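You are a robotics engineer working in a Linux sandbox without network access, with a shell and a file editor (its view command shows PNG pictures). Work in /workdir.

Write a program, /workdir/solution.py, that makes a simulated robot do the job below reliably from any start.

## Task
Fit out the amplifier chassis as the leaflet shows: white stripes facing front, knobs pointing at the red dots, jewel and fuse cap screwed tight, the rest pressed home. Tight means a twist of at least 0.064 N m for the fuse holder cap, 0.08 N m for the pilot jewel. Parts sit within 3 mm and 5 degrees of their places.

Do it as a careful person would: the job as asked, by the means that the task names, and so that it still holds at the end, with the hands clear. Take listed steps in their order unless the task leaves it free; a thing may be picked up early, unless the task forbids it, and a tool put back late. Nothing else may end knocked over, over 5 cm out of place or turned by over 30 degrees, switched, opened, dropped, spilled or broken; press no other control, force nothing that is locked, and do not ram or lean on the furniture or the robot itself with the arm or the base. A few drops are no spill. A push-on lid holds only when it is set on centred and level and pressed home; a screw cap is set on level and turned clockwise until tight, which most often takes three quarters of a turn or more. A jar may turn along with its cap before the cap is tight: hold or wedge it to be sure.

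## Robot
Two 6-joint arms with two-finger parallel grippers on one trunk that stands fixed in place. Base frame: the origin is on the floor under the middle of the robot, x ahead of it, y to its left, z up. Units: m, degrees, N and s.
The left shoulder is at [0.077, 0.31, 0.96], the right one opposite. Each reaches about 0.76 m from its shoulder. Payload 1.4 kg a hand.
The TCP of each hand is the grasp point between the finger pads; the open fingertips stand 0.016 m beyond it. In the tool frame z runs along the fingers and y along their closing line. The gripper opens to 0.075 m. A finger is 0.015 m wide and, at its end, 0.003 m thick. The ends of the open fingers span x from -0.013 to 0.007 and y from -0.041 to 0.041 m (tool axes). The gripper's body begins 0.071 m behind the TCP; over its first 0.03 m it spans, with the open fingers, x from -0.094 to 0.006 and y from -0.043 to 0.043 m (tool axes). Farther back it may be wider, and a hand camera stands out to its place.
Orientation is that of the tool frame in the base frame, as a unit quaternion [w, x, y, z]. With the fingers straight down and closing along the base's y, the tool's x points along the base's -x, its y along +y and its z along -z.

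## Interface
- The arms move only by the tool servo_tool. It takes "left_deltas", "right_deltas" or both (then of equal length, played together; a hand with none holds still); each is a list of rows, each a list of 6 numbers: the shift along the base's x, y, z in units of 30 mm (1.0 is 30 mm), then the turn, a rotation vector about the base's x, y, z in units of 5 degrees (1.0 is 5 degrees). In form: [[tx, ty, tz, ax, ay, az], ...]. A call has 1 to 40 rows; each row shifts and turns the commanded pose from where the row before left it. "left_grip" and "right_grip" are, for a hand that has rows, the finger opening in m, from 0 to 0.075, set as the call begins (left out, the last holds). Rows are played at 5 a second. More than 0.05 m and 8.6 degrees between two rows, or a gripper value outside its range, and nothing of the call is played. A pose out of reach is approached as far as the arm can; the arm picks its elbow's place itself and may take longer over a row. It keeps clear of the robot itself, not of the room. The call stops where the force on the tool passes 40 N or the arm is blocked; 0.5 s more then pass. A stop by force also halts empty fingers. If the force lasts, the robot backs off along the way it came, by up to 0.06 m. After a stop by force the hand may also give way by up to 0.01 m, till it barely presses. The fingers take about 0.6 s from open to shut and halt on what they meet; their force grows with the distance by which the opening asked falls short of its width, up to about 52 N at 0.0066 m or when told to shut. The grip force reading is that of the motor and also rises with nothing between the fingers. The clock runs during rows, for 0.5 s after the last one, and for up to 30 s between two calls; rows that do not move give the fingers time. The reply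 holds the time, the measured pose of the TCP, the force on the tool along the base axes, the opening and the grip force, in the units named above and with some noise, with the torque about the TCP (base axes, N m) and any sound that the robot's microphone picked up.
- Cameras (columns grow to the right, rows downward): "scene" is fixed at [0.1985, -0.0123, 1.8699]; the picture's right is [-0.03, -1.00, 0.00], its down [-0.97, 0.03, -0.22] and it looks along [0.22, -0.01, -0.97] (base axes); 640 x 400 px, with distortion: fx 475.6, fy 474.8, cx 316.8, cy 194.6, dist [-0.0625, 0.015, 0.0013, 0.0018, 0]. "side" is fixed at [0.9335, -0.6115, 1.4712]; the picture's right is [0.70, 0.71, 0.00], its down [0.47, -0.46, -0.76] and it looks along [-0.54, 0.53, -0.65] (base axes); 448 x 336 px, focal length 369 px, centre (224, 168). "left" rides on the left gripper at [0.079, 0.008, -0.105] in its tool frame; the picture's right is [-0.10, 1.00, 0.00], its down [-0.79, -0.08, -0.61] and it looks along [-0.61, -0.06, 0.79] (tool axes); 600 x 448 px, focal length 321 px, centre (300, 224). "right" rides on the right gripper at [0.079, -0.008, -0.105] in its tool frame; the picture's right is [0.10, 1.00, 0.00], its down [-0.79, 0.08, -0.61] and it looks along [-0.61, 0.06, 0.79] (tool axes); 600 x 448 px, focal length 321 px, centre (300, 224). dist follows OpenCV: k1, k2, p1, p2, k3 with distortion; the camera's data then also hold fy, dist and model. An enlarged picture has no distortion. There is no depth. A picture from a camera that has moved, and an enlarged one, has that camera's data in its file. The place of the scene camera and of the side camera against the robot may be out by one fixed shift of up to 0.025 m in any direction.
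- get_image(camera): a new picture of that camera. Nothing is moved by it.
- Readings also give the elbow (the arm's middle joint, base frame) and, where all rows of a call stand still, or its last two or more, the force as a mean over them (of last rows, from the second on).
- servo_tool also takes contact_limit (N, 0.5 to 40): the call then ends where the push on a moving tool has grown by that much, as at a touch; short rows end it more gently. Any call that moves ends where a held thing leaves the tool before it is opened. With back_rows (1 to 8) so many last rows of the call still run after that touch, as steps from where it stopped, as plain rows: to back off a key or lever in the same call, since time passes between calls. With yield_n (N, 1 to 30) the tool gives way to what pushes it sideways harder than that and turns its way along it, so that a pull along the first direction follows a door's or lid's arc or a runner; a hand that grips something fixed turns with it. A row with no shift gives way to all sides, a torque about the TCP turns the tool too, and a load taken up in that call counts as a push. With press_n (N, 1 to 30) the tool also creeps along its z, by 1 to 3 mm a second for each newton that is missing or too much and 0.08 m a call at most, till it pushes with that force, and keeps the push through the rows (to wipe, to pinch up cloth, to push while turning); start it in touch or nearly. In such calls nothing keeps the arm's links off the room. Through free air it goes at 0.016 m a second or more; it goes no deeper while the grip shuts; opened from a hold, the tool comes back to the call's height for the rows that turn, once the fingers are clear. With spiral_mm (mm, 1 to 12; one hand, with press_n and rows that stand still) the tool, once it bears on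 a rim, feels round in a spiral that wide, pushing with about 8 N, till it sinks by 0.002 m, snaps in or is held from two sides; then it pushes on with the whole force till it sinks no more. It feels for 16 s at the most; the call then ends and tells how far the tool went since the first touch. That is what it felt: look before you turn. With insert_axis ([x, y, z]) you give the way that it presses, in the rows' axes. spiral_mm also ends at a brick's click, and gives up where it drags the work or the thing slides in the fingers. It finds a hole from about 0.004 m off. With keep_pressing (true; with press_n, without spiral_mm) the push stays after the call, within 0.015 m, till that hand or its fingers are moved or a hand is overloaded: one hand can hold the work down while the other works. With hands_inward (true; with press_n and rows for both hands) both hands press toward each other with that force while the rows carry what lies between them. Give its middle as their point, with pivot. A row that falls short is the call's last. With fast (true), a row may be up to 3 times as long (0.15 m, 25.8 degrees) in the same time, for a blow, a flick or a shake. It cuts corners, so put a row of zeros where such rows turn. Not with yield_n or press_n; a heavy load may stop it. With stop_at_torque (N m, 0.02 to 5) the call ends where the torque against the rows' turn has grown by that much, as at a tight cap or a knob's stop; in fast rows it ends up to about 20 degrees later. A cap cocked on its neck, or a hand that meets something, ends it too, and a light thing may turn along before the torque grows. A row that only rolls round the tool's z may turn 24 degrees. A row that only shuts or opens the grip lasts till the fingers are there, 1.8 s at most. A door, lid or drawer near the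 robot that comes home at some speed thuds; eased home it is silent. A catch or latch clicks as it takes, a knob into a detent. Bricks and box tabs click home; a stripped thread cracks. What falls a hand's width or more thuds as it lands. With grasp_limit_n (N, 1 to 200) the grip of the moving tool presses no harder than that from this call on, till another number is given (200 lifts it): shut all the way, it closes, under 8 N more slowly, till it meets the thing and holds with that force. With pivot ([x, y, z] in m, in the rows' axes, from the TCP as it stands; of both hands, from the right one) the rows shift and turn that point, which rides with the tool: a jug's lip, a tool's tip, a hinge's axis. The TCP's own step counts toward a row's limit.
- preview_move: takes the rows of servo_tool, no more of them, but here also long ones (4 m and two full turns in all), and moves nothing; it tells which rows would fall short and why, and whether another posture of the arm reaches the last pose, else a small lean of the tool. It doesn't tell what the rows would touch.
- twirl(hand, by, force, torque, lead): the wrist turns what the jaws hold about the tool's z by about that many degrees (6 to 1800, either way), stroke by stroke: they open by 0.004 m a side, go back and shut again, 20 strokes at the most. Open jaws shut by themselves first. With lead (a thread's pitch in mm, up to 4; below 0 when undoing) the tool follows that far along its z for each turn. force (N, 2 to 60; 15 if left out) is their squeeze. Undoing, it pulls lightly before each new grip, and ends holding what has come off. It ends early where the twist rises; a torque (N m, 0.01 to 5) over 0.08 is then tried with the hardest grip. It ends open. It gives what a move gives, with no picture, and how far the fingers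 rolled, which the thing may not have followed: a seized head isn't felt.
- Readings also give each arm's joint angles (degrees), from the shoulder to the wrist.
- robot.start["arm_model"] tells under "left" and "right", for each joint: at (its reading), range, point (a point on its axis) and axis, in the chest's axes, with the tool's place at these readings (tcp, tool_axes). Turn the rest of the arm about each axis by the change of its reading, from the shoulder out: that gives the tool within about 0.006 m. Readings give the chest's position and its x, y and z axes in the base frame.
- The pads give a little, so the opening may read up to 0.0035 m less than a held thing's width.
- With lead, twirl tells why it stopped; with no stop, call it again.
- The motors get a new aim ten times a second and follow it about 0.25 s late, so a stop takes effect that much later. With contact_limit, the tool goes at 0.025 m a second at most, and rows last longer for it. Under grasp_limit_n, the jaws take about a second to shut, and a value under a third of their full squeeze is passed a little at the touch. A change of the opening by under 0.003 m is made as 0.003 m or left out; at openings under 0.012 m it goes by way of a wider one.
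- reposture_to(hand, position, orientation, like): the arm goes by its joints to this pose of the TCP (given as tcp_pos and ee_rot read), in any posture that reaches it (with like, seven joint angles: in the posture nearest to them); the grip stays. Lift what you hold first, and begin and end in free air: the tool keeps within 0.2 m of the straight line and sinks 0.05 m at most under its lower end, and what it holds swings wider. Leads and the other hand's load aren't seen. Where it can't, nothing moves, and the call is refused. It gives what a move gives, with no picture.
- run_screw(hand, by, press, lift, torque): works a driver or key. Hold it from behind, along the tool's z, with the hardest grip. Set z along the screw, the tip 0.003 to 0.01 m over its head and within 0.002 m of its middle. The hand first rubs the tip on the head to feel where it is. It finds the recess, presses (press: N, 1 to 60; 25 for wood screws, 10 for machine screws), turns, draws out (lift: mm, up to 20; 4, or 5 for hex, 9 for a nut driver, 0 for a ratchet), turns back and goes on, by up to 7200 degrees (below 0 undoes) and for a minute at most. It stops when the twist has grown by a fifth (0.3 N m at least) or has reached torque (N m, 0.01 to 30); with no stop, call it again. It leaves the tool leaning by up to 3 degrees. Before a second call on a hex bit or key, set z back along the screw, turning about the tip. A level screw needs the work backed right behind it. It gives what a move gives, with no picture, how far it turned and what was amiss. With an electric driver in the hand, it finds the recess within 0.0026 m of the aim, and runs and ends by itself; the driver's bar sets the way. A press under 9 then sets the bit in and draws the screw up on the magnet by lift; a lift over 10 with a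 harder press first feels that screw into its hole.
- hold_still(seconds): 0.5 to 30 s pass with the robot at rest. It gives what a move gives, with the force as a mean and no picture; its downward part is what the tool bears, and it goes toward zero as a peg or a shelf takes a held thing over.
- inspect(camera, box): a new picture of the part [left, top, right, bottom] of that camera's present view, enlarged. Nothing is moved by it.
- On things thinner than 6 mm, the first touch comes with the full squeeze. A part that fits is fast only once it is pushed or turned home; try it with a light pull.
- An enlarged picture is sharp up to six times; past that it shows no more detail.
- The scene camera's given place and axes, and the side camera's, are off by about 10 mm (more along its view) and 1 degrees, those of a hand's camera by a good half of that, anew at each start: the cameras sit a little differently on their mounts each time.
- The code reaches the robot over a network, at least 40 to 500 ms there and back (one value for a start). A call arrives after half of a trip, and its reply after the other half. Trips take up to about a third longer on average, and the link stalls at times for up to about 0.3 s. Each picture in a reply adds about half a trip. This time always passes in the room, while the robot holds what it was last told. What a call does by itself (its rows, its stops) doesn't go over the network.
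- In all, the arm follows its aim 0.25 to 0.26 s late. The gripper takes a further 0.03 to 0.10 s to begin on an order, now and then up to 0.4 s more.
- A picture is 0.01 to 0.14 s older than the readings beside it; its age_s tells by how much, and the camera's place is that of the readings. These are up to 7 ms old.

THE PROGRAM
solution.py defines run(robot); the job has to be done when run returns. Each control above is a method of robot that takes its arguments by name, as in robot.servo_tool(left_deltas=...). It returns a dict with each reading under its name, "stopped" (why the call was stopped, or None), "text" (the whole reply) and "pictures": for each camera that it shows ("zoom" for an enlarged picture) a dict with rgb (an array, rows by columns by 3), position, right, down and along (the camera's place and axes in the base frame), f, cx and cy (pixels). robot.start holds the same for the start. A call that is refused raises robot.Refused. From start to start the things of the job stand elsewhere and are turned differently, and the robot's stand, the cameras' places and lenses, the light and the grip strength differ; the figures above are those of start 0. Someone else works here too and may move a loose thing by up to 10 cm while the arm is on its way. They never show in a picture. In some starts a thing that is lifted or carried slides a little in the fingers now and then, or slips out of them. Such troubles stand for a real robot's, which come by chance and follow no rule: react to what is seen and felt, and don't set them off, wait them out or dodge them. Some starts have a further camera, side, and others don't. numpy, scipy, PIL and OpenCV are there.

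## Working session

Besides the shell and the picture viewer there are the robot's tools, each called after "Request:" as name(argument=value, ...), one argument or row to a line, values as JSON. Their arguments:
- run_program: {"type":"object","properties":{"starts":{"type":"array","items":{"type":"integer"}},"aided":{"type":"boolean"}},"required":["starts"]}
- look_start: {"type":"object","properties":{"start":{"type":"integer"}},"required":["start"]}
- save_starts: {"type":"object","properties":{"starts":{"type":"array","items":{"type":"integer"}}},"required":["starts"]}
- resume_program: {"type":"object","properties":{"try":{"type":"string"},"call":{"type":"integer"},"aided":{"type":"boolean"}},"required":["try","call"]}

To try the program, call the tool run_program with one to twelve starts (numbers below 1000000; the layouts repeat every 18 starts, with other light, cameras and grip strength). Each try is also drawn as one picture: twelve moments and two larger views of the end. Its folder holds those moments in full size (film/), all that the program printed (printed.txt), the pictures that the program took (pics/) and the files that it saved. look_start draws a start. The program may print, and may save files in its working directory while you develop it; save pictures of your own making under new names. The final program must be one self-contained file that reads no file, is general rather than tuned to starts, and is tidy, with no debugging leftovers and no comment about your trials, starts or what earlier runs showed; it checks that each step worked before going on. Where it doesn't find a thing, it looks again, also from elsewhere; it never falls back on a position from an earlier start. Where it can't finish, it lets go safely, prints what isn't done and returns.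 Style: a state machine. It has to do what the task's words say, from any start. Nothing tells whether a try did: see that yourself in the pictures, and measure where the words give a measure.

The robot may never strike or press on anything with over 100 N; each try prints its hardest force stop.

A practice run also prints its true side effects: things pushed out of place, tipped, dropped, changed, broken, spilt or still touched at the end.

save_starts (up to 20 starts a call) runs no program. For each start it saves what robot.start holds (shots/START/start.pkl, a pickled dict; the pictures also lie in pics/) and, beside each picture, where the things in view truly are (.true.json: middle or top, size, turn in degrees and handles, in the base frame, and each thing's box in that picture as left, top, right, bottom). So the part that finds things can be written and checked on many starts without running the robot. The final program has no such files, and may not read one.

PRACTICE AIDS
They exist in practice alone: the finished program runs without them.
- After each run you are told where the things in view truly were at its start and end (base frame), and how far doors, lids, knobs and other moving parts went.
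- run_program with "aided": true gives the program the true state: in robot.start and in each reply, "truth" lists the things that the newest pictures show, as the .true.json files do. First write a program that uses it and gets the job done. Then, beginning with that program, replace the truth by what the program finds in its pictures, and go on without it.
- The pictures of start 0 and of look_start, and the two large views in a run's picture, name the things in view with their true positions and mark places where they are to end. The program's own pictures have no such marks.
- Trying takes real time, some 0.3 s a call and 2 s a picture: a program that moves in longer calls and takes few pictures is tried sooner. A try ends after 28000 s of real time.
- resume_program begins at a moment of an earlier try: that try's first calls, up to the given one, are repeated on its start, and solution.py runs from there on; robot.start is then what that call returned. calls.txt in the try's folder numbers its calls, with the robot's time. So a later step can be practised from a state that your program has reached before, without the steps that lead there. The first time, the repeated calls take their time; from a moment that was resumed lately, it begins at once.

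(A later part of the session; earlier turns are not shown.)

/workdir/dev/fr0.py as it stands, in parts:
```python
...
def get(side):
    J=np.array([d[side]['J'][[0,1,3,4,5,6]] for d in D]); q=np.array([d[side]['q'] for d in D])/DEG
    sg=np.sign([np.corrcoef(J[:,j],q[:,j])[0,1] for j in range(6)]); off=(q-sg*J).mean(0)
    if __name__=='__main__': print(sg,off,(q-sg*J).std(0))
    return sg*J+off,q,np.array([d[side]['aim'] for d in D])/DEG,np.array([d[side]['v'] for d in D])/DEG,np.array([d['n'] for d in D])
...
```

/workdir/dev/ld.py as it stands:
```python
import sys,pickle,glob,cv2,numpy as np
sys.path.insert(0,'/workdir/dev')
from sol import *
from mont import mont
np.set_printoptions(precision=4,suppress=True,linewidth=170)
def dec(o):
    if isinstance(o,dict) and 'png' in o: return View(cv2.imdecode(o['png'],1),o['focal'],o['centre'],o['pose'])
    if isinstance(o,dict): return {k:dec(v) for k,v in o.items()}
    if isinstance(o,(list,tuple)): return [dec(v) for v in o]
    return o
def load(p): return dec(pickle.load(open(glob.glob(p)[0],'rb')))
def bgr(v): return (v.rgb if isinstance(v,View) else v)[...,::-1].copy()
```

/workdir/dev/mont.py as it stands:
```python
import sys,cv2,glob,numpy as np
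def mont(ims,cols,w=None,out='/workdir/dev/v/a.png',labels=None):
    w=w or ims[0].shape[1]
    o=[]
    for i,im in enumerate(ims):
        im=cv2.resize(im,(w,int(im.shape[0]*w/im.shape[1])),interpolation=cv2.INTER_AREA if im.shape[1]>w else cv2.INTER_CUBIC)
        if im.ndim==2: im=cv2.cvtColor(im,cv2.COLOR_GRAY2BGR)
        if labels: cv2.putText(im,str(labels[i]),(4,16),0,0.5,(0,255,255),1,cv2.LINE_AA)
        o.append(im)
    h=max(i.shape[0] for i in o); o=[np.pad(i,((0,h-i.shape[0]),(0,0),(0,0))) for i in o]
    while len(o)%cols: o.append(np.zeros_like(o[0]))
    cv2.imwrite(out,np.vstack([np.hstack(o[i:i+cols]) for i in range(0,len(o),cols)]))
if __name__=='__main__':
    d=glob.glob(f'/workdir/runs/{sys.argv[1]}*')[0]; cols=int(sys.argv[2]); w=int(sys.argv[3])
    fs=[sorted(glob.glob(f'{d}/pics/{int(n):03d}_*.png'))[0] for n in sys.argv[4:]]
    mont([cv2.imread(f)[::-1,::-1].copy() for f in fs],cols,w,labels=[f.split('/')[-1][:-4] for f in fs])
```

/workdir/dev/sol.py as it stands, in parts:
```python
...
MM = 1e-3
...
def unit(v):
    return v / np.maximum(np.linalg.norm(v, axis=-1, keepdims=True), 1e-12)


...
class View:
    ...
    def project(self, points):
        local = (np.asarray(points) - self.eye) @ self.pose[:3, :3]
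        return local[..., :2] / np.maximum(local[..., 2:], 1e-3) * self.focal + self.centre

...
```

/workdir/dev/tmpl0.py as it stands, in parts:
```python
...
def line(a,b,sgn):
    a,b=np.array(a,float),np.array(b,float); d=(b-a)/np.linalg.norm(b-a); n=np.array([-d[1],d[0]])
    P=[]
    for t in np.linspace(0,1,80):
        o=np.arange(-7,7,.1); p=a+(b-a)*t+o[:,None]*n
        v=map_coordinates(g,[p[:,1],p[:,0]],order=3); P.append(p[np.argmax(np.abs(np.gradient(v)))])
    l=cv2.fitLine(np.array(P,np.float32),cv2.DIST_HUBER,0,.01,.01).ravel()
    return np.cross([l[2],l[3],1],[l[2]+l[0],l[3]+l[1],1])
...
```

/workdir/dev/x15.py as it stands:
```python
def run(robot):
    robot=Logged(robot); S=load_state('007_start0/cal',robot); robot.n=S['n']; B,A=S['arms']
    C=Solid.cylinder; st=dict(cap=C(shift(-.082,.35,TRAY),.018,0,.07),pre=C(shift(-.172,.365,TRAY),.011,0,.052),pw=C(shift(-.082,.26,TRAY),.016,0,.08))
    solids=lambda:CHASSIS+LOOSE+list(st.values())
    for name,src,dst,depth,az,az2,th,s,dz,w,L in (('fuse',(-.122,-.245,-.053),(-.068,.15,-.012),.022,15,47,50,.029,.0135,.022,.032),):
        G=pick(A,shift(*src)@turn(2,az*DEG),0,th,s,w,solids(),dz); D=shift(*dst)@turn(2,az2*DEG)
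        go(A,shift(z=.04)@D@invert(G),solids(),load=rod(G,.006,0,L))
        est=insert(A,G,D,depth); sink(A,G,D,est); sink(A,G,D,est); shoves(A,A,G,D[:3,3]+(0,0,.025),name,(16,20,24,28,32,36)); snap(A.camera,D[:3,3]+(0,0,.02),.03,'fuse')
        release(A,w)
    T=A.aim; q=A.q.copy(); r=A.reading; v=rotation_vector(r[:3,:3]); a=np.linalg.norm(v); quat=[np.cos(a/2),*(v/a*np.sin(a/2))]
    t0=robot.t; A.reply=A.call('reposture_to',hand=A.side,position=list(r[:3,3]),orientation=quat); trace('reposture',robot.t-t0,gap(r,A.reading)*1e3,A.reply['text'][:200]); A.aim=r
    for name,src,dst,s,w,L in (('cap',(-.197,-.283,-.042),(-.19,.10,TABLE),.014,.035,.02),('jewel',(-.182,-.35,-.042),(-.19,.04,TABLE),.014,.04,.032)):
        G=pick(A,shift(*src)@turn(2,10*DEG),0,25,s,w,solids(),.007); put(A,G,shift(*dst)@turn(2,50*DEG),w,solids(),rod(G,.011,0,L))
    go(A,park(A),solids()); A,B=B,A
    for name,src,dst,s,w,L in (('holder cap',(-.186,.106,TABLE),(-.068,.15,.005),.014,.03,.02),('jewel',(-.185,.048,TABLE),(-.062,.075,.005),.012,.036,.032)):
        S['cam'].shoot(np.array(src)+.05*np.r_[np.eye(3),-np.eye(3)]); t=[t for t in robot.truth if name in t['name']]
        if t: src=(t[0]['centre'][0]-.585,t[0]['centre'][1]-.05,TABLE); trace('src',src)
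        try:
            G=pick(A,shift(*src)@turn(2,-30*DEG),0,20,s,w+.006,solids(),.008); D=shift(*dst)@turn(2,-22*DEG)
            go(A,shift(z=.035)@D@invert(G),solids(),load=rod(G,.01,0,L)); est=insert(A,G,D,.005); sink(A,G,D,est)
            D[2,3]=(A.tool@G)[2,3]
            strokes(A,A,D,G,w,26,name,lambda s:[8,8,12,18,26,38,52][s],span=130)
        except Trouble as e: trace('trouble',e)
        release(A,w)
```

Request:
run_program(
  starts=[28,29,30,31,32,33,34,35],
  aided=true,
)

```text
start 28: the program ran to its end; ended at 16 s after 43 calls; force stops 0; side effects: none; picture: runs/024_start28/film.png
truly, at the start (base frame, m): mains fuse middle [0.463, -0.195, 0.761], turned -90.0 degrees; rectifier tube middle [0.611, 0.515, 0.759], turned 77.0 degrees; power tube middle [0.656, 0.267, 0.755], turned -55.0 degrees; power tube middle [0.503, 0.31, 0.791], turned -90.0 degrees; preamp tube middle [0.339, 0.358, 0.75], turned -90.0 degrees; preamp tube middle [0.469, 0.482, 0.75], turned -130.0 degrees; preamp tube middle [0.369, 0.462, 0.75], turned 179.0 degrees; tube shield middle [0.682, -0.169, 0.754], turned -116.0 degrees; tube shield middle [0.603, -0.148, 0.754], turned 92.0 degrees; tube shield middle [0.58, -0.335, 0.769], turned 137.0 degrees; can capacitor middle [0.503, 0.4, 0.786], turned -90.0 degrees; pilot bulb middle [0.463, -0.275, 0.76], turned -90.0 degrees; fuse holder cap middle [0.384, -0.215, 0.766], turned -27.0 degrees; pilot jewel middle [0.407, -0.314, 0.768], turned 36.0 degrees; pointer knob middle [0.525, -0.195, 0.765], turned -90.0 degrees; pointer knob middle [0.525, -0.255, 0.765], turned -90.0 degrees
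truly, at the end (base frame, m): mains fuse middle [0.463, -0.195, 0.761], turned -90.0 degrees; rectifier tube middle [0.611, 0.515, 0.759], turned 77.0 degrees; power tube middle [0.656, 0.267, 0.755], turned -55.0 degrees; power tube middle [0.503, 0.31, 0.791], turned -90.0 degrees; preamp tube middle [0.339, 0.358, 0.75], turned -90.0 degrees; preamp tube middle [0.469, 0.482, 0.75], turned -130.0 degrees; preamp tube middle [0.369, 0.462, 0.75], turned 179.0 degrees; tube shield middle [0.682, -0.169, 0.754], turned -116.0 degrees; tube shield middle [0.603, -0.148, 0.754], turned 92.0 degrees; tube shield middle [0.58, -0.335, 0.769], turned 137.0 degrees; can capacitor middle [0.503, 0.4, 0.786], turned -90.0 degrees; pilot bulb middle [0.463, -0.275, 0.76], turned -90.0 degrees; fuse holder cap middle [0.384, -0.215, 0.766], turned -27.0 degrees; pilot jewel middle [0.407, -0.314, 0.768], turned 36.0 degrees; pointer knob middle [0.525, -0.195, 0.765], turned -90.0 degrees; pointer knob middle [0.525, -0.255, 0.765], turned -90.0 degrees

start 29: the program ran to its end; ended at 13 s after 45 calls; force stops 0; side effects: none; picture: runs/024_start29/film.png
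truly, at the start (base frame, m): mains fuse middle [0.463, -0.295, 0.761], turned -90.0 degrees; rectifier tube middle [0.583, 0.3, 0.801], turned -90.0 degrees; power tube middle [0.671, 0.213, 0.755], turned 180.0 degrees; power tube middle [0.503, 0.21, 0.791], turned -90.0 degrees; preamp tube middle [0.537, 0.376, 0.75], turned -135.0 degrees; preamp tube middle [0.468, 0.388, 0.75], turned 76.0 degrees; preamp tube middle [0.383, 0.364, 0.75], turned 100.0 degrees; tube shield middle [0.665, -0.357, 0.754], turned -138.0 degrees; tube shield middle [0.657, -0.308, 0.753], turned -86.0 degrees; tube shield middle [0.327, -0.424, 0.761], turned -142.0 degrees; can capacitor middle [0.503, 0.3, 0.786], turned -90.0 degrees; pilot bulb middle [0.463, -0.375, 0.76], turned -90.0 degrees; fuse holder cap middle [0.403, -0.315, 0.766], turned -90.0 degrees; pilot jewel middle [0.389, -0.385, 0.767], turned -115.0 degrees; pointer knob middle [0.525, -0.295, 0.765], turned -90.0 degrees; pointer knob middle [0.525, -0.355, 0.765], turned -90.0 degrees
truly, at the end (base frame, m): mains fuse middle [0.463, -0.295, 0.761], turned -90.0 degrees; rectifier tube middle [0.583, 0.3, 0.801], turned -90.0 degrees; power tube middle [0.671, 0.213, 0.755], turned 180.0 degrees; power tube middle [0.503, 0.21, 0.791], turned -90.0 degrees; preamp tube middle [0.537, 0.376, 0.75], turned -135.0 degrees; preamp tube middle [0.468, 0.388, 0.75], turned 76.0 degrees; preamp tube middle [0.383, 0.364, 0.75], turned 100.0 degrees; tube shield middle [0.665, -0.357, 0.754], turned -138.0 degrees; tube shield middle [0.657, -0.308, 0.753], turned -86.0 degrees; tube shield middle [0.327, -0.424, 0.761], turned -142.0 degrees; can capacitor middle [0.503, 0.3, 0.786], turned -90.0 degrees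; pilot bulb middle [0.463, -0.375, 0.76], turned -90.0 degrees; fuse holder cap middle [0.403, -0.315, 0.766], turned -90.0 degrees; pilot jewel middle [0.389, -0.385, 0.767], turned -115.0 degrees; pointer knob middle [0.525, -0.295, 0.765], turned -90.0 degrees; pointer knob middle [0.525, -0.355, 0.765], turned -90.0 degrees

start 30: the program ran to its end; ended at 43 s after 46 calls; force stops 0; side effects: none; picture: runs/024_start30/film.png
truly, at the start (base frame, m): mains fuse middle [0.45, -0.297, 0.761], turned -88.0 degrees; rectifier tube middle [0.568, 0.299, 0.801], turned -89.0 degrees; power tube middle [0.68, 0.229, 0.755], turned -6.0 degrees; power tube middle [0.49, 0.207, 0.791], turned -89.0 degrees; preamp tube middle [0.502, 0.379, 0.75], turned 45.0 degrees; preamp tube middle [0.392, 0.378, 0.75], turned -27.0 degrees; preamp tube middle [0.322, 0.253, 0.75], turned 77.0 degrees; tube shield middle [0.683, -0.355, 0.754], turned 135.0 degrees; tube shield middle [0.605, -0.346, 0.77], turned -168.0 degrees; tube shield middle [0.342, -0.295, 0.77], turned -171.0 degrees; can capacitor middle [0.488, 0.297, 0.786], turned -89.0 degrees; pilot bulb middle [0.453, -0.377, 0.76], turned -88.0 degrees; fuse holder cap middle [0.391, -0.319, 0.766], turned -88.0 degrees; pilot jewel middle [0.393, -0.404, 0.772], turned -88.0 degrees; pointer knob middle [0.513, -0.295, 0.765], turned -88.0 degrees; pointer knob middle [0.514, -0.355, 0.765], turned -88.0 degrees
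truly, at the end (base frame, m): mains fuse middle [0.45, -0.297, 0.761], turned -88.0 degrees; rectifier tube middle [0.568, 0.299, 0.801], turned -89.0 degrees; power tube middle [0.68, 0.229, 0.755], turned -6.0 degrees; power tube middle [0.49, 0.207, 0.791], turned -89.0 degrees; preamp tube middle [0.502, 0.379, 0.75], turned 45.0 degrees; preamp tube middle [0.392, 0.378, 0.75], turned -27.0 degrees; preamp tube middle [0.322, 0.253, 0.75], turned 77.0 degrees; tube shield middle [0.683, -0.355, 0.754], turned 135.0 degrees; tube shield middle [0.605, -0.346, 0.77], turned -168.0 degrees; tube shield middle [0.342, -0.295, 0.77], turned -171.0 degrees; can capacitor middle [0.488, 0.297, 0.786], turned -89.0 degrees; pilot bulb middle [0.453, -0.377, 0.76], turned -88.0 degrees; fuse holder cap middle [0.391, -0.319, 0.766], turned -88.0 degrees; pilot jewel middle [0.393, -0.404, 0.772], turned -88.0 degrees; pointer knob middle [0.513, -0.295, 0.765], turned -88.0 degrees; pointer knob middle [0.514, -0.355, 0.765], turned -88.0 degrees

start 31: the program ran to its end; ended at 37 s after 45 calls; force stops 0; side effects: none; picture: runs/024_start31/film.png
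truly, at the start (base frame, m): mains fuse middle [0.463, -0.195, 0.761], turned -90.0 degrees; rectifier tube middle [0.451, 0.47, 0.758], turned -4.0 degrees; power tube middle [0.665, 0.356, 0.755], turned -175.0 degrees; power tube middle [0.508, 0.311, 0.791], turned -87.0 degrees; preamp tube middle [0.367, 0.465, 0.75], turned 151.0 degrees; preamp tube middle [0.416, 0.351, 0.779], turned -87.0 degrees; preamp tube middle [0.325, 0.303, 0.75], turned -141.0 degrees; tube shield middle [0.649, -0.26, 0.754], turned -87.0 degrees; tube shield middle [0.659, -0.185, 0.754], turned -74.0 degrees; tube shield middle [0.574, -0.324, 0.77], turned 132.0 degrees; can capacitor middle [0.503, 0.401, 0.786], turned -87.0 degrees; pilot bulb middle [0.463, -0.275, 0.76], turned -90.0 degrees; fuse holder cap middle [0.403, -0.215, 0.766], turned -90.0 degrees; pilot jewel middle [0.403, -0.3, 0.772], turned -90.0 degrees; pointer knob middle [0.525, -0.195, 0.765], turned -90.0 degrees; pointer knob middle [0.506, -0.248, 0.765], turned 6.0 degrees
truly, at the end (base frame, m): mains fuse middle [0.463, -0.195, 0.761], turned -90.0 degrees; rectifier tube middle [0.451, 0.47, 0.758], turned -4.0 degrees; power tube middle [0.665, 0.356, 0.755], turned -175.0 degrees; power tube middle [0.508, 0.311, 0.791], turned -87.0 degrees; preamp tube middle [0.367, 0.465, 0.75], turned 151.0 degrees; preamp tube middle [0.416, 0.351, 0.779], turned -87.0 degrees; preamp tube middle [0.325, 0.303, 0.75], turned -141.0 degrees; tube shield middle [0.649, -0.26, 0.754], turned -87.0 degrees; tube shield middle [0.659, -0.185, 0.754], turned -74.0 degrees; tube shield middle [0.574, -0.324, 0.77], turned 132.0 degrees; can capacitor middle [0.503, 0.401, 0.786], turned -87.0 degrees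; pilot bulb middle [0.463, -0.275, 0.76], turned -90.0 degrees; fuse holder cap middle [0.403, -0.215, 0.766], turned -90.0 degrees; pilot jewel middle [0.403, -0.3, 0.772], turned -90.0 degrees; pointer knob middle [0.525, -0.195, 0.765], turned -90.0 degrees; pointer knob middle [0.506, -0.248, 0.765], turned 6.0 degrees

start 32: the program ran to its end; ended at 39 s after 44 calls; force stops 0; side effects: none; picture: runs/024_start32/film.png
truly, at the start (base frame, m): mains fuse middle [0.463, -0.195, 0.761], turned -90.0 degrees; rectifier tube middle [0.395, 0.481, 0.758], turned -10.0 degrees; power tube middle [0.648, 0.305, 0.755], turned 165.0 degrees; power tube middle [0.483, 0.297, 0.791], turned -90.0 degrees; preamp tube middle [0.573, 0.464, 0.75], turned 179.0 degrees; preamp tube middle [0.394, 0.342, 0.779], turned -90.0 degrees; preamp tube middle [0.393, 0.282, 0.779], turned -90.0 degrees; tube shield middle [0.652, -0.255, 0.753], turned -30.0 degrees; tube shield middle [0.595, -0.208, 0.77], turned 103.0 degrees; tube shield middle [0.637, -0.333, 0.768], turned -77.0 degrees; can capacitor middle [0.484, 0.387, 0.786], turned -90.0 degrees; pilot bulb middle [0.463, -0.275, 0.76], turned -90.0 degrees; fuse holder cap middle [0.403, -0.215, 0.766], turned -90.0 degrees; pilot jewel middle [0.403, -0.3, 0.772], turned -90.0 degrees; pointer knob middle [0.525, -0.195, 0.765], turned -90.0 degrees; pointer knob middle [0.525, -0.255, 0.765], turned -90.0 degrees
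truly, at the end (base frame, m): mains fuse middle [0.463, -0.195, 0.761], turned -90.0 degrees; rectifier tube middle [0.395, 0.481, 0.758], turned -10.0 degrees; power tube middle [0.648, 0.305, 0.755], turned 165.0 degrees; power tube middle [0.483, 0.297, 0.791], turned -90.0 degrees; preamp tube middle [0.573, 0.464, 0.75], turned 179.0 degrees; preamp tube middle [0.394, 0.342, 0.779], turned -90.0 degrees; preamp tube middle [0.393, 0.282, 0.779], turned -90.0 degrees; tube shield middle [0.652, -0.255, 0.753], turned -30.0 degrees; tube shield middle [0.595, -0.208, 0.77], turned 103.0 degrees; tube shield middle [0.637, -0.333, 0.768], turned -77.0 degrees; can capacitor middle [0.484, 0.387, 0.786], turned -90.0 degrees; pilot bulb middle [0.463, -0.275, 0.76], turned -90.0 degrees; fuse holder cap middle [0.403, -0.215, 0.766], turned -90.0 degrees; pilot jewel middle [0.403, -0.3, 0.772], turned -90.0 degrees; pointer knob middle [0.525, -0.195, 0.765], turned -90.0 degrees; pointer knob middle [0.525, -0.255, 0.765], turned -90.0 degrees

start 33: the program ran to its end; ended at 16 s after 44 calls; force stops 0; side effects: none; picture: runs/024_start33/film.png
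truly, at the start (base frame, m): mains fuse middle [0.449, -0.207, 0.761], turned -87.0 degrees; rectifier tube middle [0.39, 0.478, 0.758], turned -3.0 degrees; power tube middle [0.583, 0.31, 0.791], turned -90.0 degrees; power tube middle [0.503, 0.31, 0.791], turned -90.0 degrees; preamp tube middle [0.324, 0.427, 0.75], turned 170.0 degrees; preamp tube middle [0.474, 0.478, 0.75], turned 117.0 degrees; preamp tube middle [0.413, 0.295, 0.779], turned -90.0 degrees; tube shield middle [0.601, -0.217, 0.77], turned -2.0 degrees; tube shield middle [0.578, -0.259, 0.787], turned -87.0 degrees; tube shield middle [0.625, -0.417, 0.754], turned 107.0 degrees; can capacitor middle [0.503, 0.4, 0.786], turned -90.0 degrees; pilot bulb middle [0.454, -0.286, 0.76], turned -87.0 degrees; fuse holder cap middle [0.391, -0.23, 0.766], turned -87.0 degrees; pilot jewel middle [0.396, -0.315, 0.772], turned -87.0 degrees; pointer knob middle [0.512, -0.203, 0.765], turned -87.0 degrees; pointer knob middle [0.515, -0.263, 0.765], turned -87.0 degrees
truly, at the end (base frame, m): mains fuse middle [0.449, -0.207, 0.761], turned -87.0 degrees; rectifier tube middle [0.39, 0.478, 0.758], turned -3.0 degrees; power tube middle [0.583, 0.31, 0.791], turned -90.0 degrees; power tube middle [0.503, 0.31, 0.791], turned -90.0 degrees; preamp tube middle [0.324, 0.427, 0.75], turned 170.0 degrees; preamp tube middle [0.474, 0.478, 0.75], turned 117.0 degrees; preamp tube middle [0.413, 0.295, 0.779], turned -90.0 degrees; tube shield middle [0.601, -0.217, 0.77], turned -2.0 degrees; tube shield middle [0.578, -0.259, 0.787], turned -87.0 degrees; tube shield middle [0.625, -0.417, 0.754], turned 107.0 degrees; can capacitor middle [0.503, 0.4, 0.786], turned -90.0 degrees; pilot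 bulb middle [0.454, -0.286, 0.76], turned -87.0 degrees; fuse holder cap middle [0.391, -0.23, 0.766], turned -87.0 degrees; pilot jewel middle [0.396, -0.315, 0.772], turned -87.0 degrees; pointer knob middle [0.512, -0.203, 0.765], turned -87.0 degrees; pointer knob middle [0.515, -0.263, 0.765], turned -87.0 degrees

start 34: the program ran to its end; ended at 26 s after 42 calls; force stops 0; side effects: none; picture: runs/024_start34/film.png
truly, at the start (base frame, m): mains fuse middle [0.463, -0.195, 0.761], turned -90.0 degrees; rectifier tube middle [0.576, 0.489, 0.758], turned 22.0 degrees; power tube middle [0.707, 0.327, 0.755], turned 37.0 degrees; power tube middle [0.499, 0.308, 0.791], turned -90.0 degrees; preamp tube middle [0.439, 0.468, 0.75], turned 71.0 degrees; preamp tube middle [0.382, 0.468, 0.75], turned 55.0 degrees; preamp tube middle [0.409, 0.293, 0.779], turned -90.0 degrees; tube shield middle [0.682, -0.266, 0.754], turned 114.0 degrees; tube shield middle [0.593, -0.222, 0.77], turned 4.0 degrees; tube shield middle [0.579, -0.333, 0.769], turned 130.0 degrees; can capacitor middle [0.499, 0.398, 0.786], turned -90.0 degrees; pilot bulb middle [0.463, -0.275, 0.76], turned -90.0 degrees; fuse holder cap middle [0.403, -0.215, 0.766], turned -90.0 degrees; pilot jewel middle [0.403, -0.3, 0.772], turned -90.0 degrees; pointer knob middle [0.525, -0.195, 0.765], turned -90.0 degrees; pointer knob middle [0.525, -0.255, 0.765], turned -90.0 degrees
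truly, at the end (base frame, m): rectifier tube middle [0.576, 0.489, 0.758], turned 22.0 degrees; power tube middle [0.707, 0.327, 0.755], turned 37.0 degrees; power tube middle [0.499, 0.308, 0.791], turned -90.0 degrees; preamp tube middle [0.439, 0.468, 0.75], turned 71.0 degrees; preamp tube middle [0.382, 0.468, 0.75], turned 55.0 degrees; preamp tube middle [0.409, 0.293, 0.779], turned -90.0 degrees; tube shield middle [0.682, -0.266, 0.754], turned 114.0 degrees; tube shield middle [0.593, -0.222, 0.77], turned 4.0 degrees; tube shield middle [0.579, -0.333, 0.769], turned 130.0 degrees; can capacitor middle [0.499, 0.398, 0.786], turned -90.0 degrees; pilot bulb middle [0.463, -0.275, 0.76], turned -90.0 degrees; fuse holder cap middle [0.403, -0.215, 0.766], turned -90.0 degrees; pilot jewel middle [0.403, -0.3, 0.772], turned -90.0 degrees; pointer knob middle [0.525, -0.195, 0.765], turned -90.0 degrees; pointer knob middle [0.525, -0.255, 0.765], turned -90.0 degrees; pointer knob middle [0.522, -0.307, 0.765], turned -117.0 degrees

start 35: the program ran to its end; ended at 13 s after 47 calls; force stops 0; side effects: none; picture: runs/024_start35/film.png
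truly, at the start (base frame, m): rectifier tube middle [0.6, 0.386, 0.758], turned -25.0 degrees; power tube middle [0.666, 0.196, 0.756], turned 80.0 degrees; power tube middle [0.503, 0.21, 0.791], turned -90.0 degrees; preamp tube middle [0.496, 0.363, 0.75], turned 166.0 degrees; preamp tube middle [0.332, 0.187, 0.75], turned 168.0 degrees; preamp tube middle [0.375, 0.372, 0.75], turned 93.0 degrees; tube shield middle [0.678, -0.265, 0.754], turned -140.0 degrees; tube shield middle [0.572, -0.326, 0.77], turned -96.0 degrees; tube shield middle [0.384, -0.559, 0.754], turned -108.0 degrees; can capacitor middle [0.503, 0.3, 0.786], turned -90.0 degrees; pilot bulb middle [0.456, -0.376, 0.76], turned -94.0 degrees; fuse holder cap middle [0.382, -0.312, 0.766], turned 124.0 degrees; pilot jewel middle [0.395, -0.397, 0.772], turned -94.0 degrees; pointer knob middle [0.524, -0.3, 0.765], turned -94.0 degrees; pointer knob middle [0.52, -0.36, 0.765], turned -94.0 degrees; pointer knob middle [0.516, -0.42, 0.765], turned -94.0 degrees
truly, at the end (base frame, m): rectifier tube middle [0.6, 0.386, 0.758], turned -25.0 degrees; power tube middle [0.666, 0.196, 0.756], turned 80.0 degrees; power tube middle [0.503, 0.21, 0.791], turned -90.0 degrees; preamp tube middle [0.496, 0.363, 0.75], turned 166.0 degrees; preamp tube middle [0.332, 0.187, 0.75], turned 168.0 degrees; preamp tube middle [0.375, 0.372, 0.75], turned 93.0 degrees; tube shield middle [0.678, -0.265, 0.754], turned -140.0 degrees; tube shield middle [0.572, -0.326, 0.77], turned -96.0 degrees; tube shield middle [0.384, -0.559, 0.754], turned -108.0 degrees; can capacitor middle [0.503, 0.3, 0.786], turned -90.0 degrees; pilot bulb middle [0.456, -0.376, 0.76], turned -94.0 degrees; fuse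 holder cap middle [0.382, -0.312, 0.766], turned 124.0 degrees; pilot jewel middle [0.395, -0.397, 0.772], turned -94.0 degrees; pointer knob middle [0.524, -0.3, 0.765], turned -94.0 degrees; pointer knob middle [0.52, -0.36, 0.765], turned -94.0 degrees; pointer knob middle [0.516, -0.42, 0.765], turned -94.0 degrees
```

```bash
cd /workdir/dev; python3 - <<'E'
from ld import *
ims=[]
for k in range(28,36):
    v=load(f'/workdir/runs/024_start{k}/survey.pkl')['table']; im=np.pad(bgr(v),((200,200),(400,400),(0,0)))
    for y0,y1 in ((.53,.17),(-.15,-.51)):
        a=v.project((.16,y0,-.046)).astype(int)+(400,200); ims.append(im[a[1]:a[1]+740,a[0]:a[0]+576])
mont(ims,6,320,labels=[k for k in range(28,36) for _ in 'ab'])
E
```

```text
(no output)
```

View /workdir/dev/v/a.png

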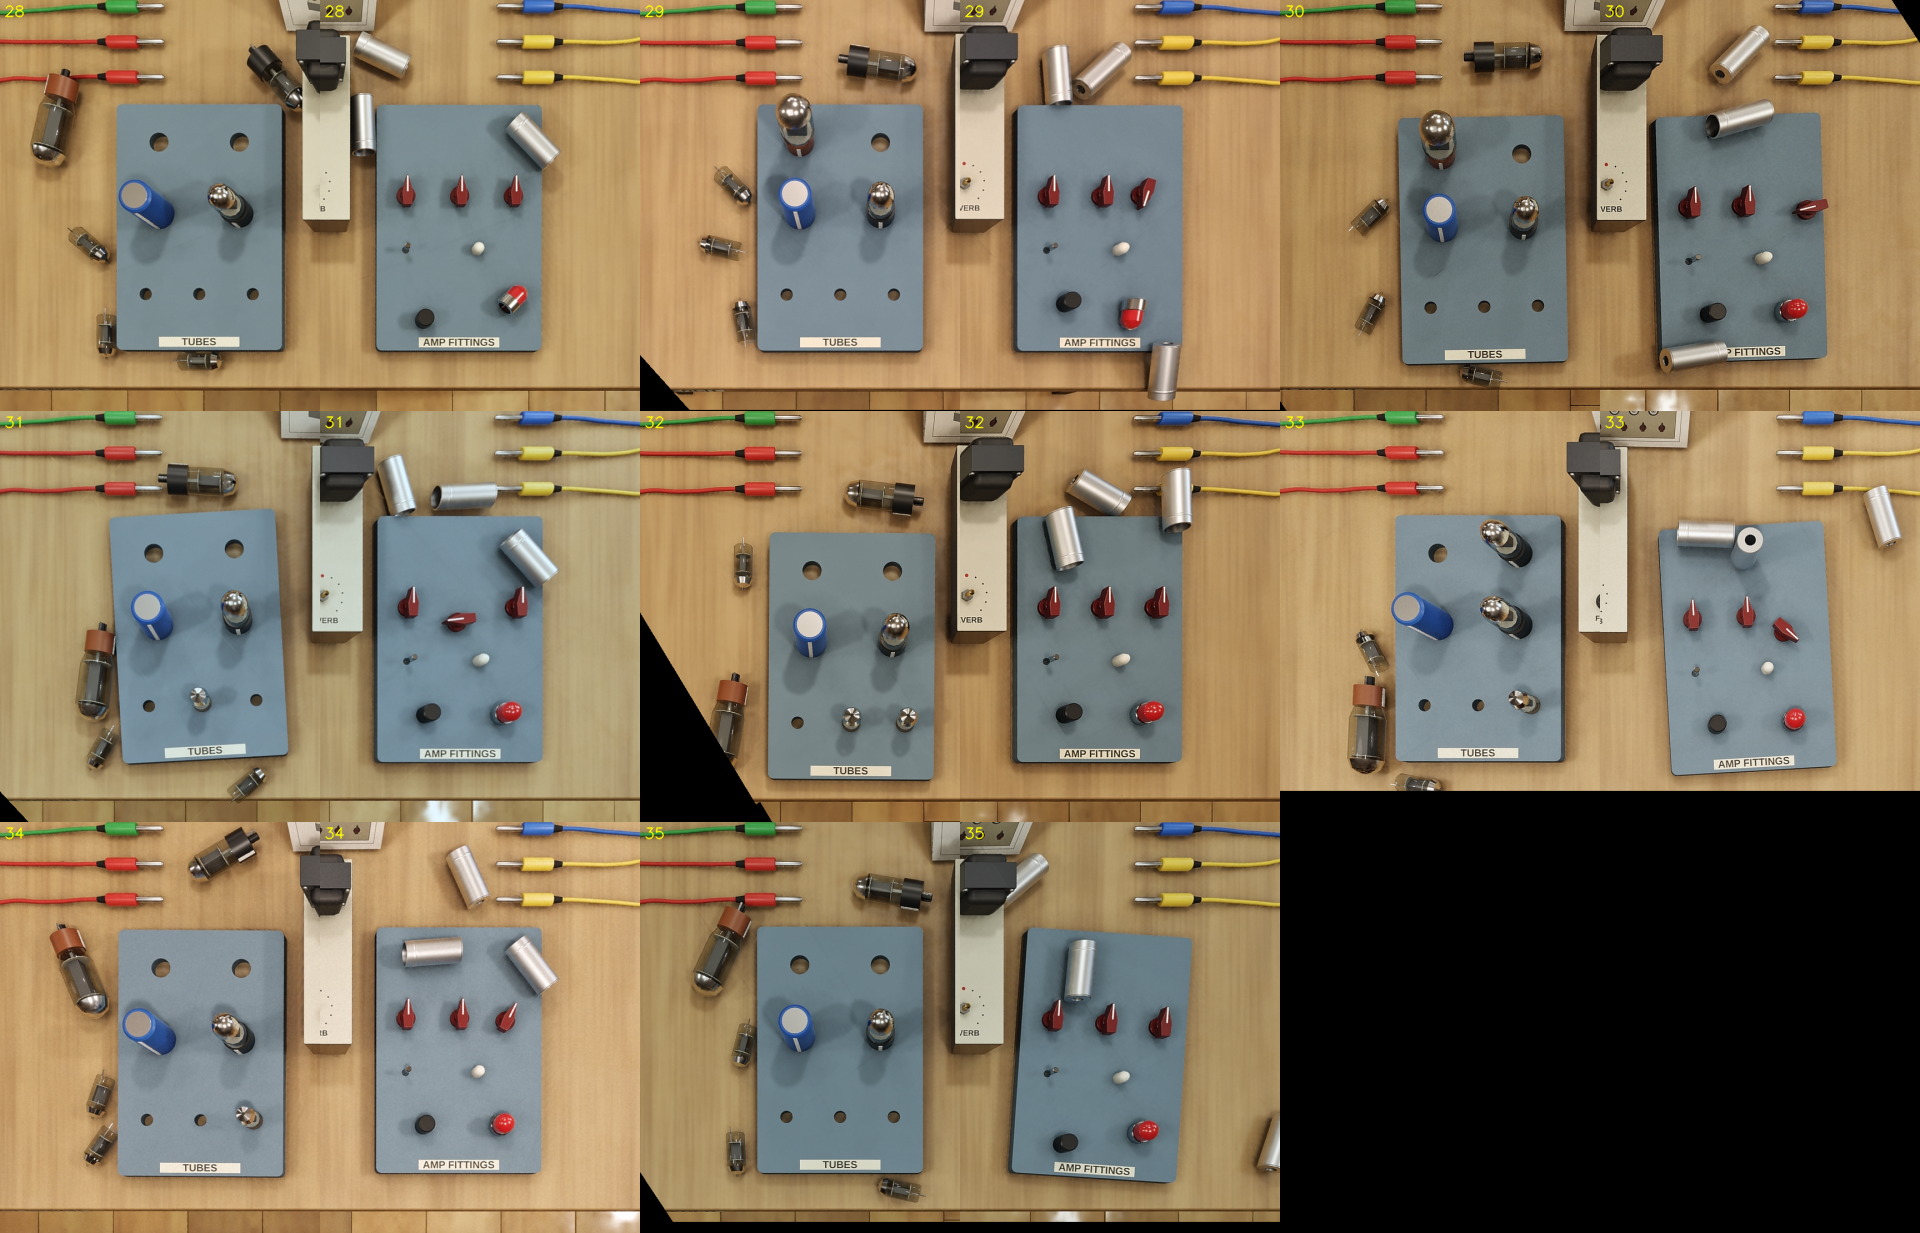

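```bash
cd /workdir/dev
cat > t2.py <<'E'
from ld import *
def side(v,foot,axis,L,R,k=8):
    mid=foot+axis*L/2; w=unit(np.cross(axis,v.eye-mid))
    S,U=np.meshgrid(np.arange(-5*MM,L+5*MM,MM/k),np.arange(-R,R,MM/k))
    p=v.project(foot+S[...,None]*axis+U[...,None]*w).astype(np.float32)
    im=cv2.remap(bgr(v),p[...,0],p[...,1],cv2.INTER_CUBIC); im=(255*(im/255.)**.75).astype(np.uint8)
    for s in range(0,int(L*1e3)+1,5):
        x=(s+5)*k; cv2.line(im,(x,0),(x,6 if s%10 else 12),(0,255,255),1); im[int(R*1e3*k),x-1:x+2]=(0,255,255)
        if s%10==0: cv2.putText(im,str(s),(x-8,24),0,.4,(0,255,255),1,cv2.LINE_AA)
    for u in range(-20,21,5):
        y=int((R*1e3+u)*k); cv2.line(im,(0,y),(8 if u%10 else 16,y),(0,255,255),1)
    print('view angle to axis',np.degrees(np.arccos(unit(v.eye-mid)@axis)).round(),'dist',np.linalg.norm(v.eye-mid).round(3))
    return im
if __name__=='__main__':
    for r in ('007_start0','006_start11'):
        s=load(f'/workdir/runs/{r}/survey.pkl')
        for i,c in enumerate(s['close']): print(r,i,c['name'],(c['p']*1e3).round(),(unit(c['view'].eye-c['p'])).round(2))
E
python3 t2.py
```

```text
007_start0 0 power tube [-82. 265.  -6.] [-0.51  0.47  0.72]
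007_start0 1 preamp tube [-172.  370.  -18.] [-0.44  0.09  0.89]
007_start0 2 can capacitor [-82. 355. -11.] [-0.5   0.46  0.73]
007_start0 3 mains fuse [-122. -240.  -36.] [-0.23 -0.67  0.7 ]
007_start0 4 tube shield [  12. -275.  -27.] [-0.47 -0.5   0.73]
007_start0 5 tube shield [ 110. -331.  -43.] [-0.55 -0.54  0.64]
007_start0 6 tube shield [-113. -454.  -43.] [-0.39 -0.51  0.76]
007_start0 7 pilot bulb [-122. -320.  -37.] [-0.23 -0.68  0.7 ]
007_start0 8 fuse holder cap [-197. -278.  -31.] [-0.05 -0.7   0.71]
007_start0 9 pilot jewel [-182. -345.  -25.] [-0.23 -0.67  0.7 ]
007_start0 10 pointer knob [ -60. -240.  -32.] [-0.26 -0.66  0.71]
007_start0 11 pointer knob [ -60. -300.  -32.] [-0.26 -0.66  0.71]Traceback (most recent call last):
  File "/workdir/dev/t2.py", line 17, in <module>
    for i,c in enumerate(s['close']): print(r,i,c['name'],(c['p']*1e3).round(),(unit(c['view'].eye-c['p'])).round(2))
                         ~^^^^^^^^^
KeyError: 'close'
```

```bash
cd /workdir && ls && ls src dev && wc -l src/*.py dev/*.py
```

```text
dev
pics
runs
shots
solution.py
src
start0
dev:
004_start0.loc
004_start4.loc
base0.py
build.py
cal0.py
cal1.py
cal2.py
fr0.py
fr1.py
fr2.py
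geo0.py
geo1.py
ink_a.npy
ink_b.npy
jac.py
kin0.py
ld.py
loc0.py
log.py
m_cal.py
m_cal2.py
m_cal3.py
m_survey.py
mont.py
ortho0.py
ortho_a.npy
ortho_b.npy
plot.py
sh.py
sol.py
st0.py
t0.py
t1.py
t2.py
tmpl0.py
tmpl1.py
tr.sh
v
warp.npy
x1.py
x10.py
x11.py
x12.py
x13.py
x14.py
x15.py
x2.py
x3.py
x4.py
x5.py
x6.py
x7.py
x8.py
x9.py
x_base.py

src:
00_head.py
10_kin.py
20_view.py
30_room.py
50_robot.py
   103 src/00_head.py
   131 src/10_kin.py
   193 src/20_view.py
    97 src/30_room.py
   255 src/50_robot.py
    51 dev/base0.py
    18 dev/build.py
    46 dev/cal0.py
    27 dev/cal1.py
    42 dev/cal2.py
    16 dev/fr0.py
    11 dev/fr1.py
    12 dev/fr2.py
    31 dev/geo0.py
    16 dev/geo1.py
     5 dev/jac.py
    22 dev/kin0.py
    12 dev/ld.py
    84 dev/loc0.py
    37 dev/log.py
    56 dev/m_cal.py
    45 dev/m_cal2.py
    40 dev/m_cal3.py
    24 dev/m_survey.py
    16 dev/mont.py
    19 dev/ortho0.py
    11 dev/plot.py
     8 dev/sh.py
   816 dev/sol.py
     9 dev/st0.py
     8 dev/t0.py
    12 dev/t1.py
    17 dev/t2.py
    46 dev/tmpl0.py
    13 dev/tmpl1.py
    23 dev/x1.py
    33 dev/x10.py
    24 dev/x11.py
    38 dev/x12.py
    11 dev/x13.py
    26 dev/x14.py
    24 dev/x15.py
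    17 dev/x2.py
    14 dev/x3.py
    10 dev/x4.py
    17 dev/x5.py
    23 dev/x6.py
    18 dev/x7.py
    17 dev/x8.py
    13 dev/x9.py
   154 dev/x_base.py
  2811 total
```

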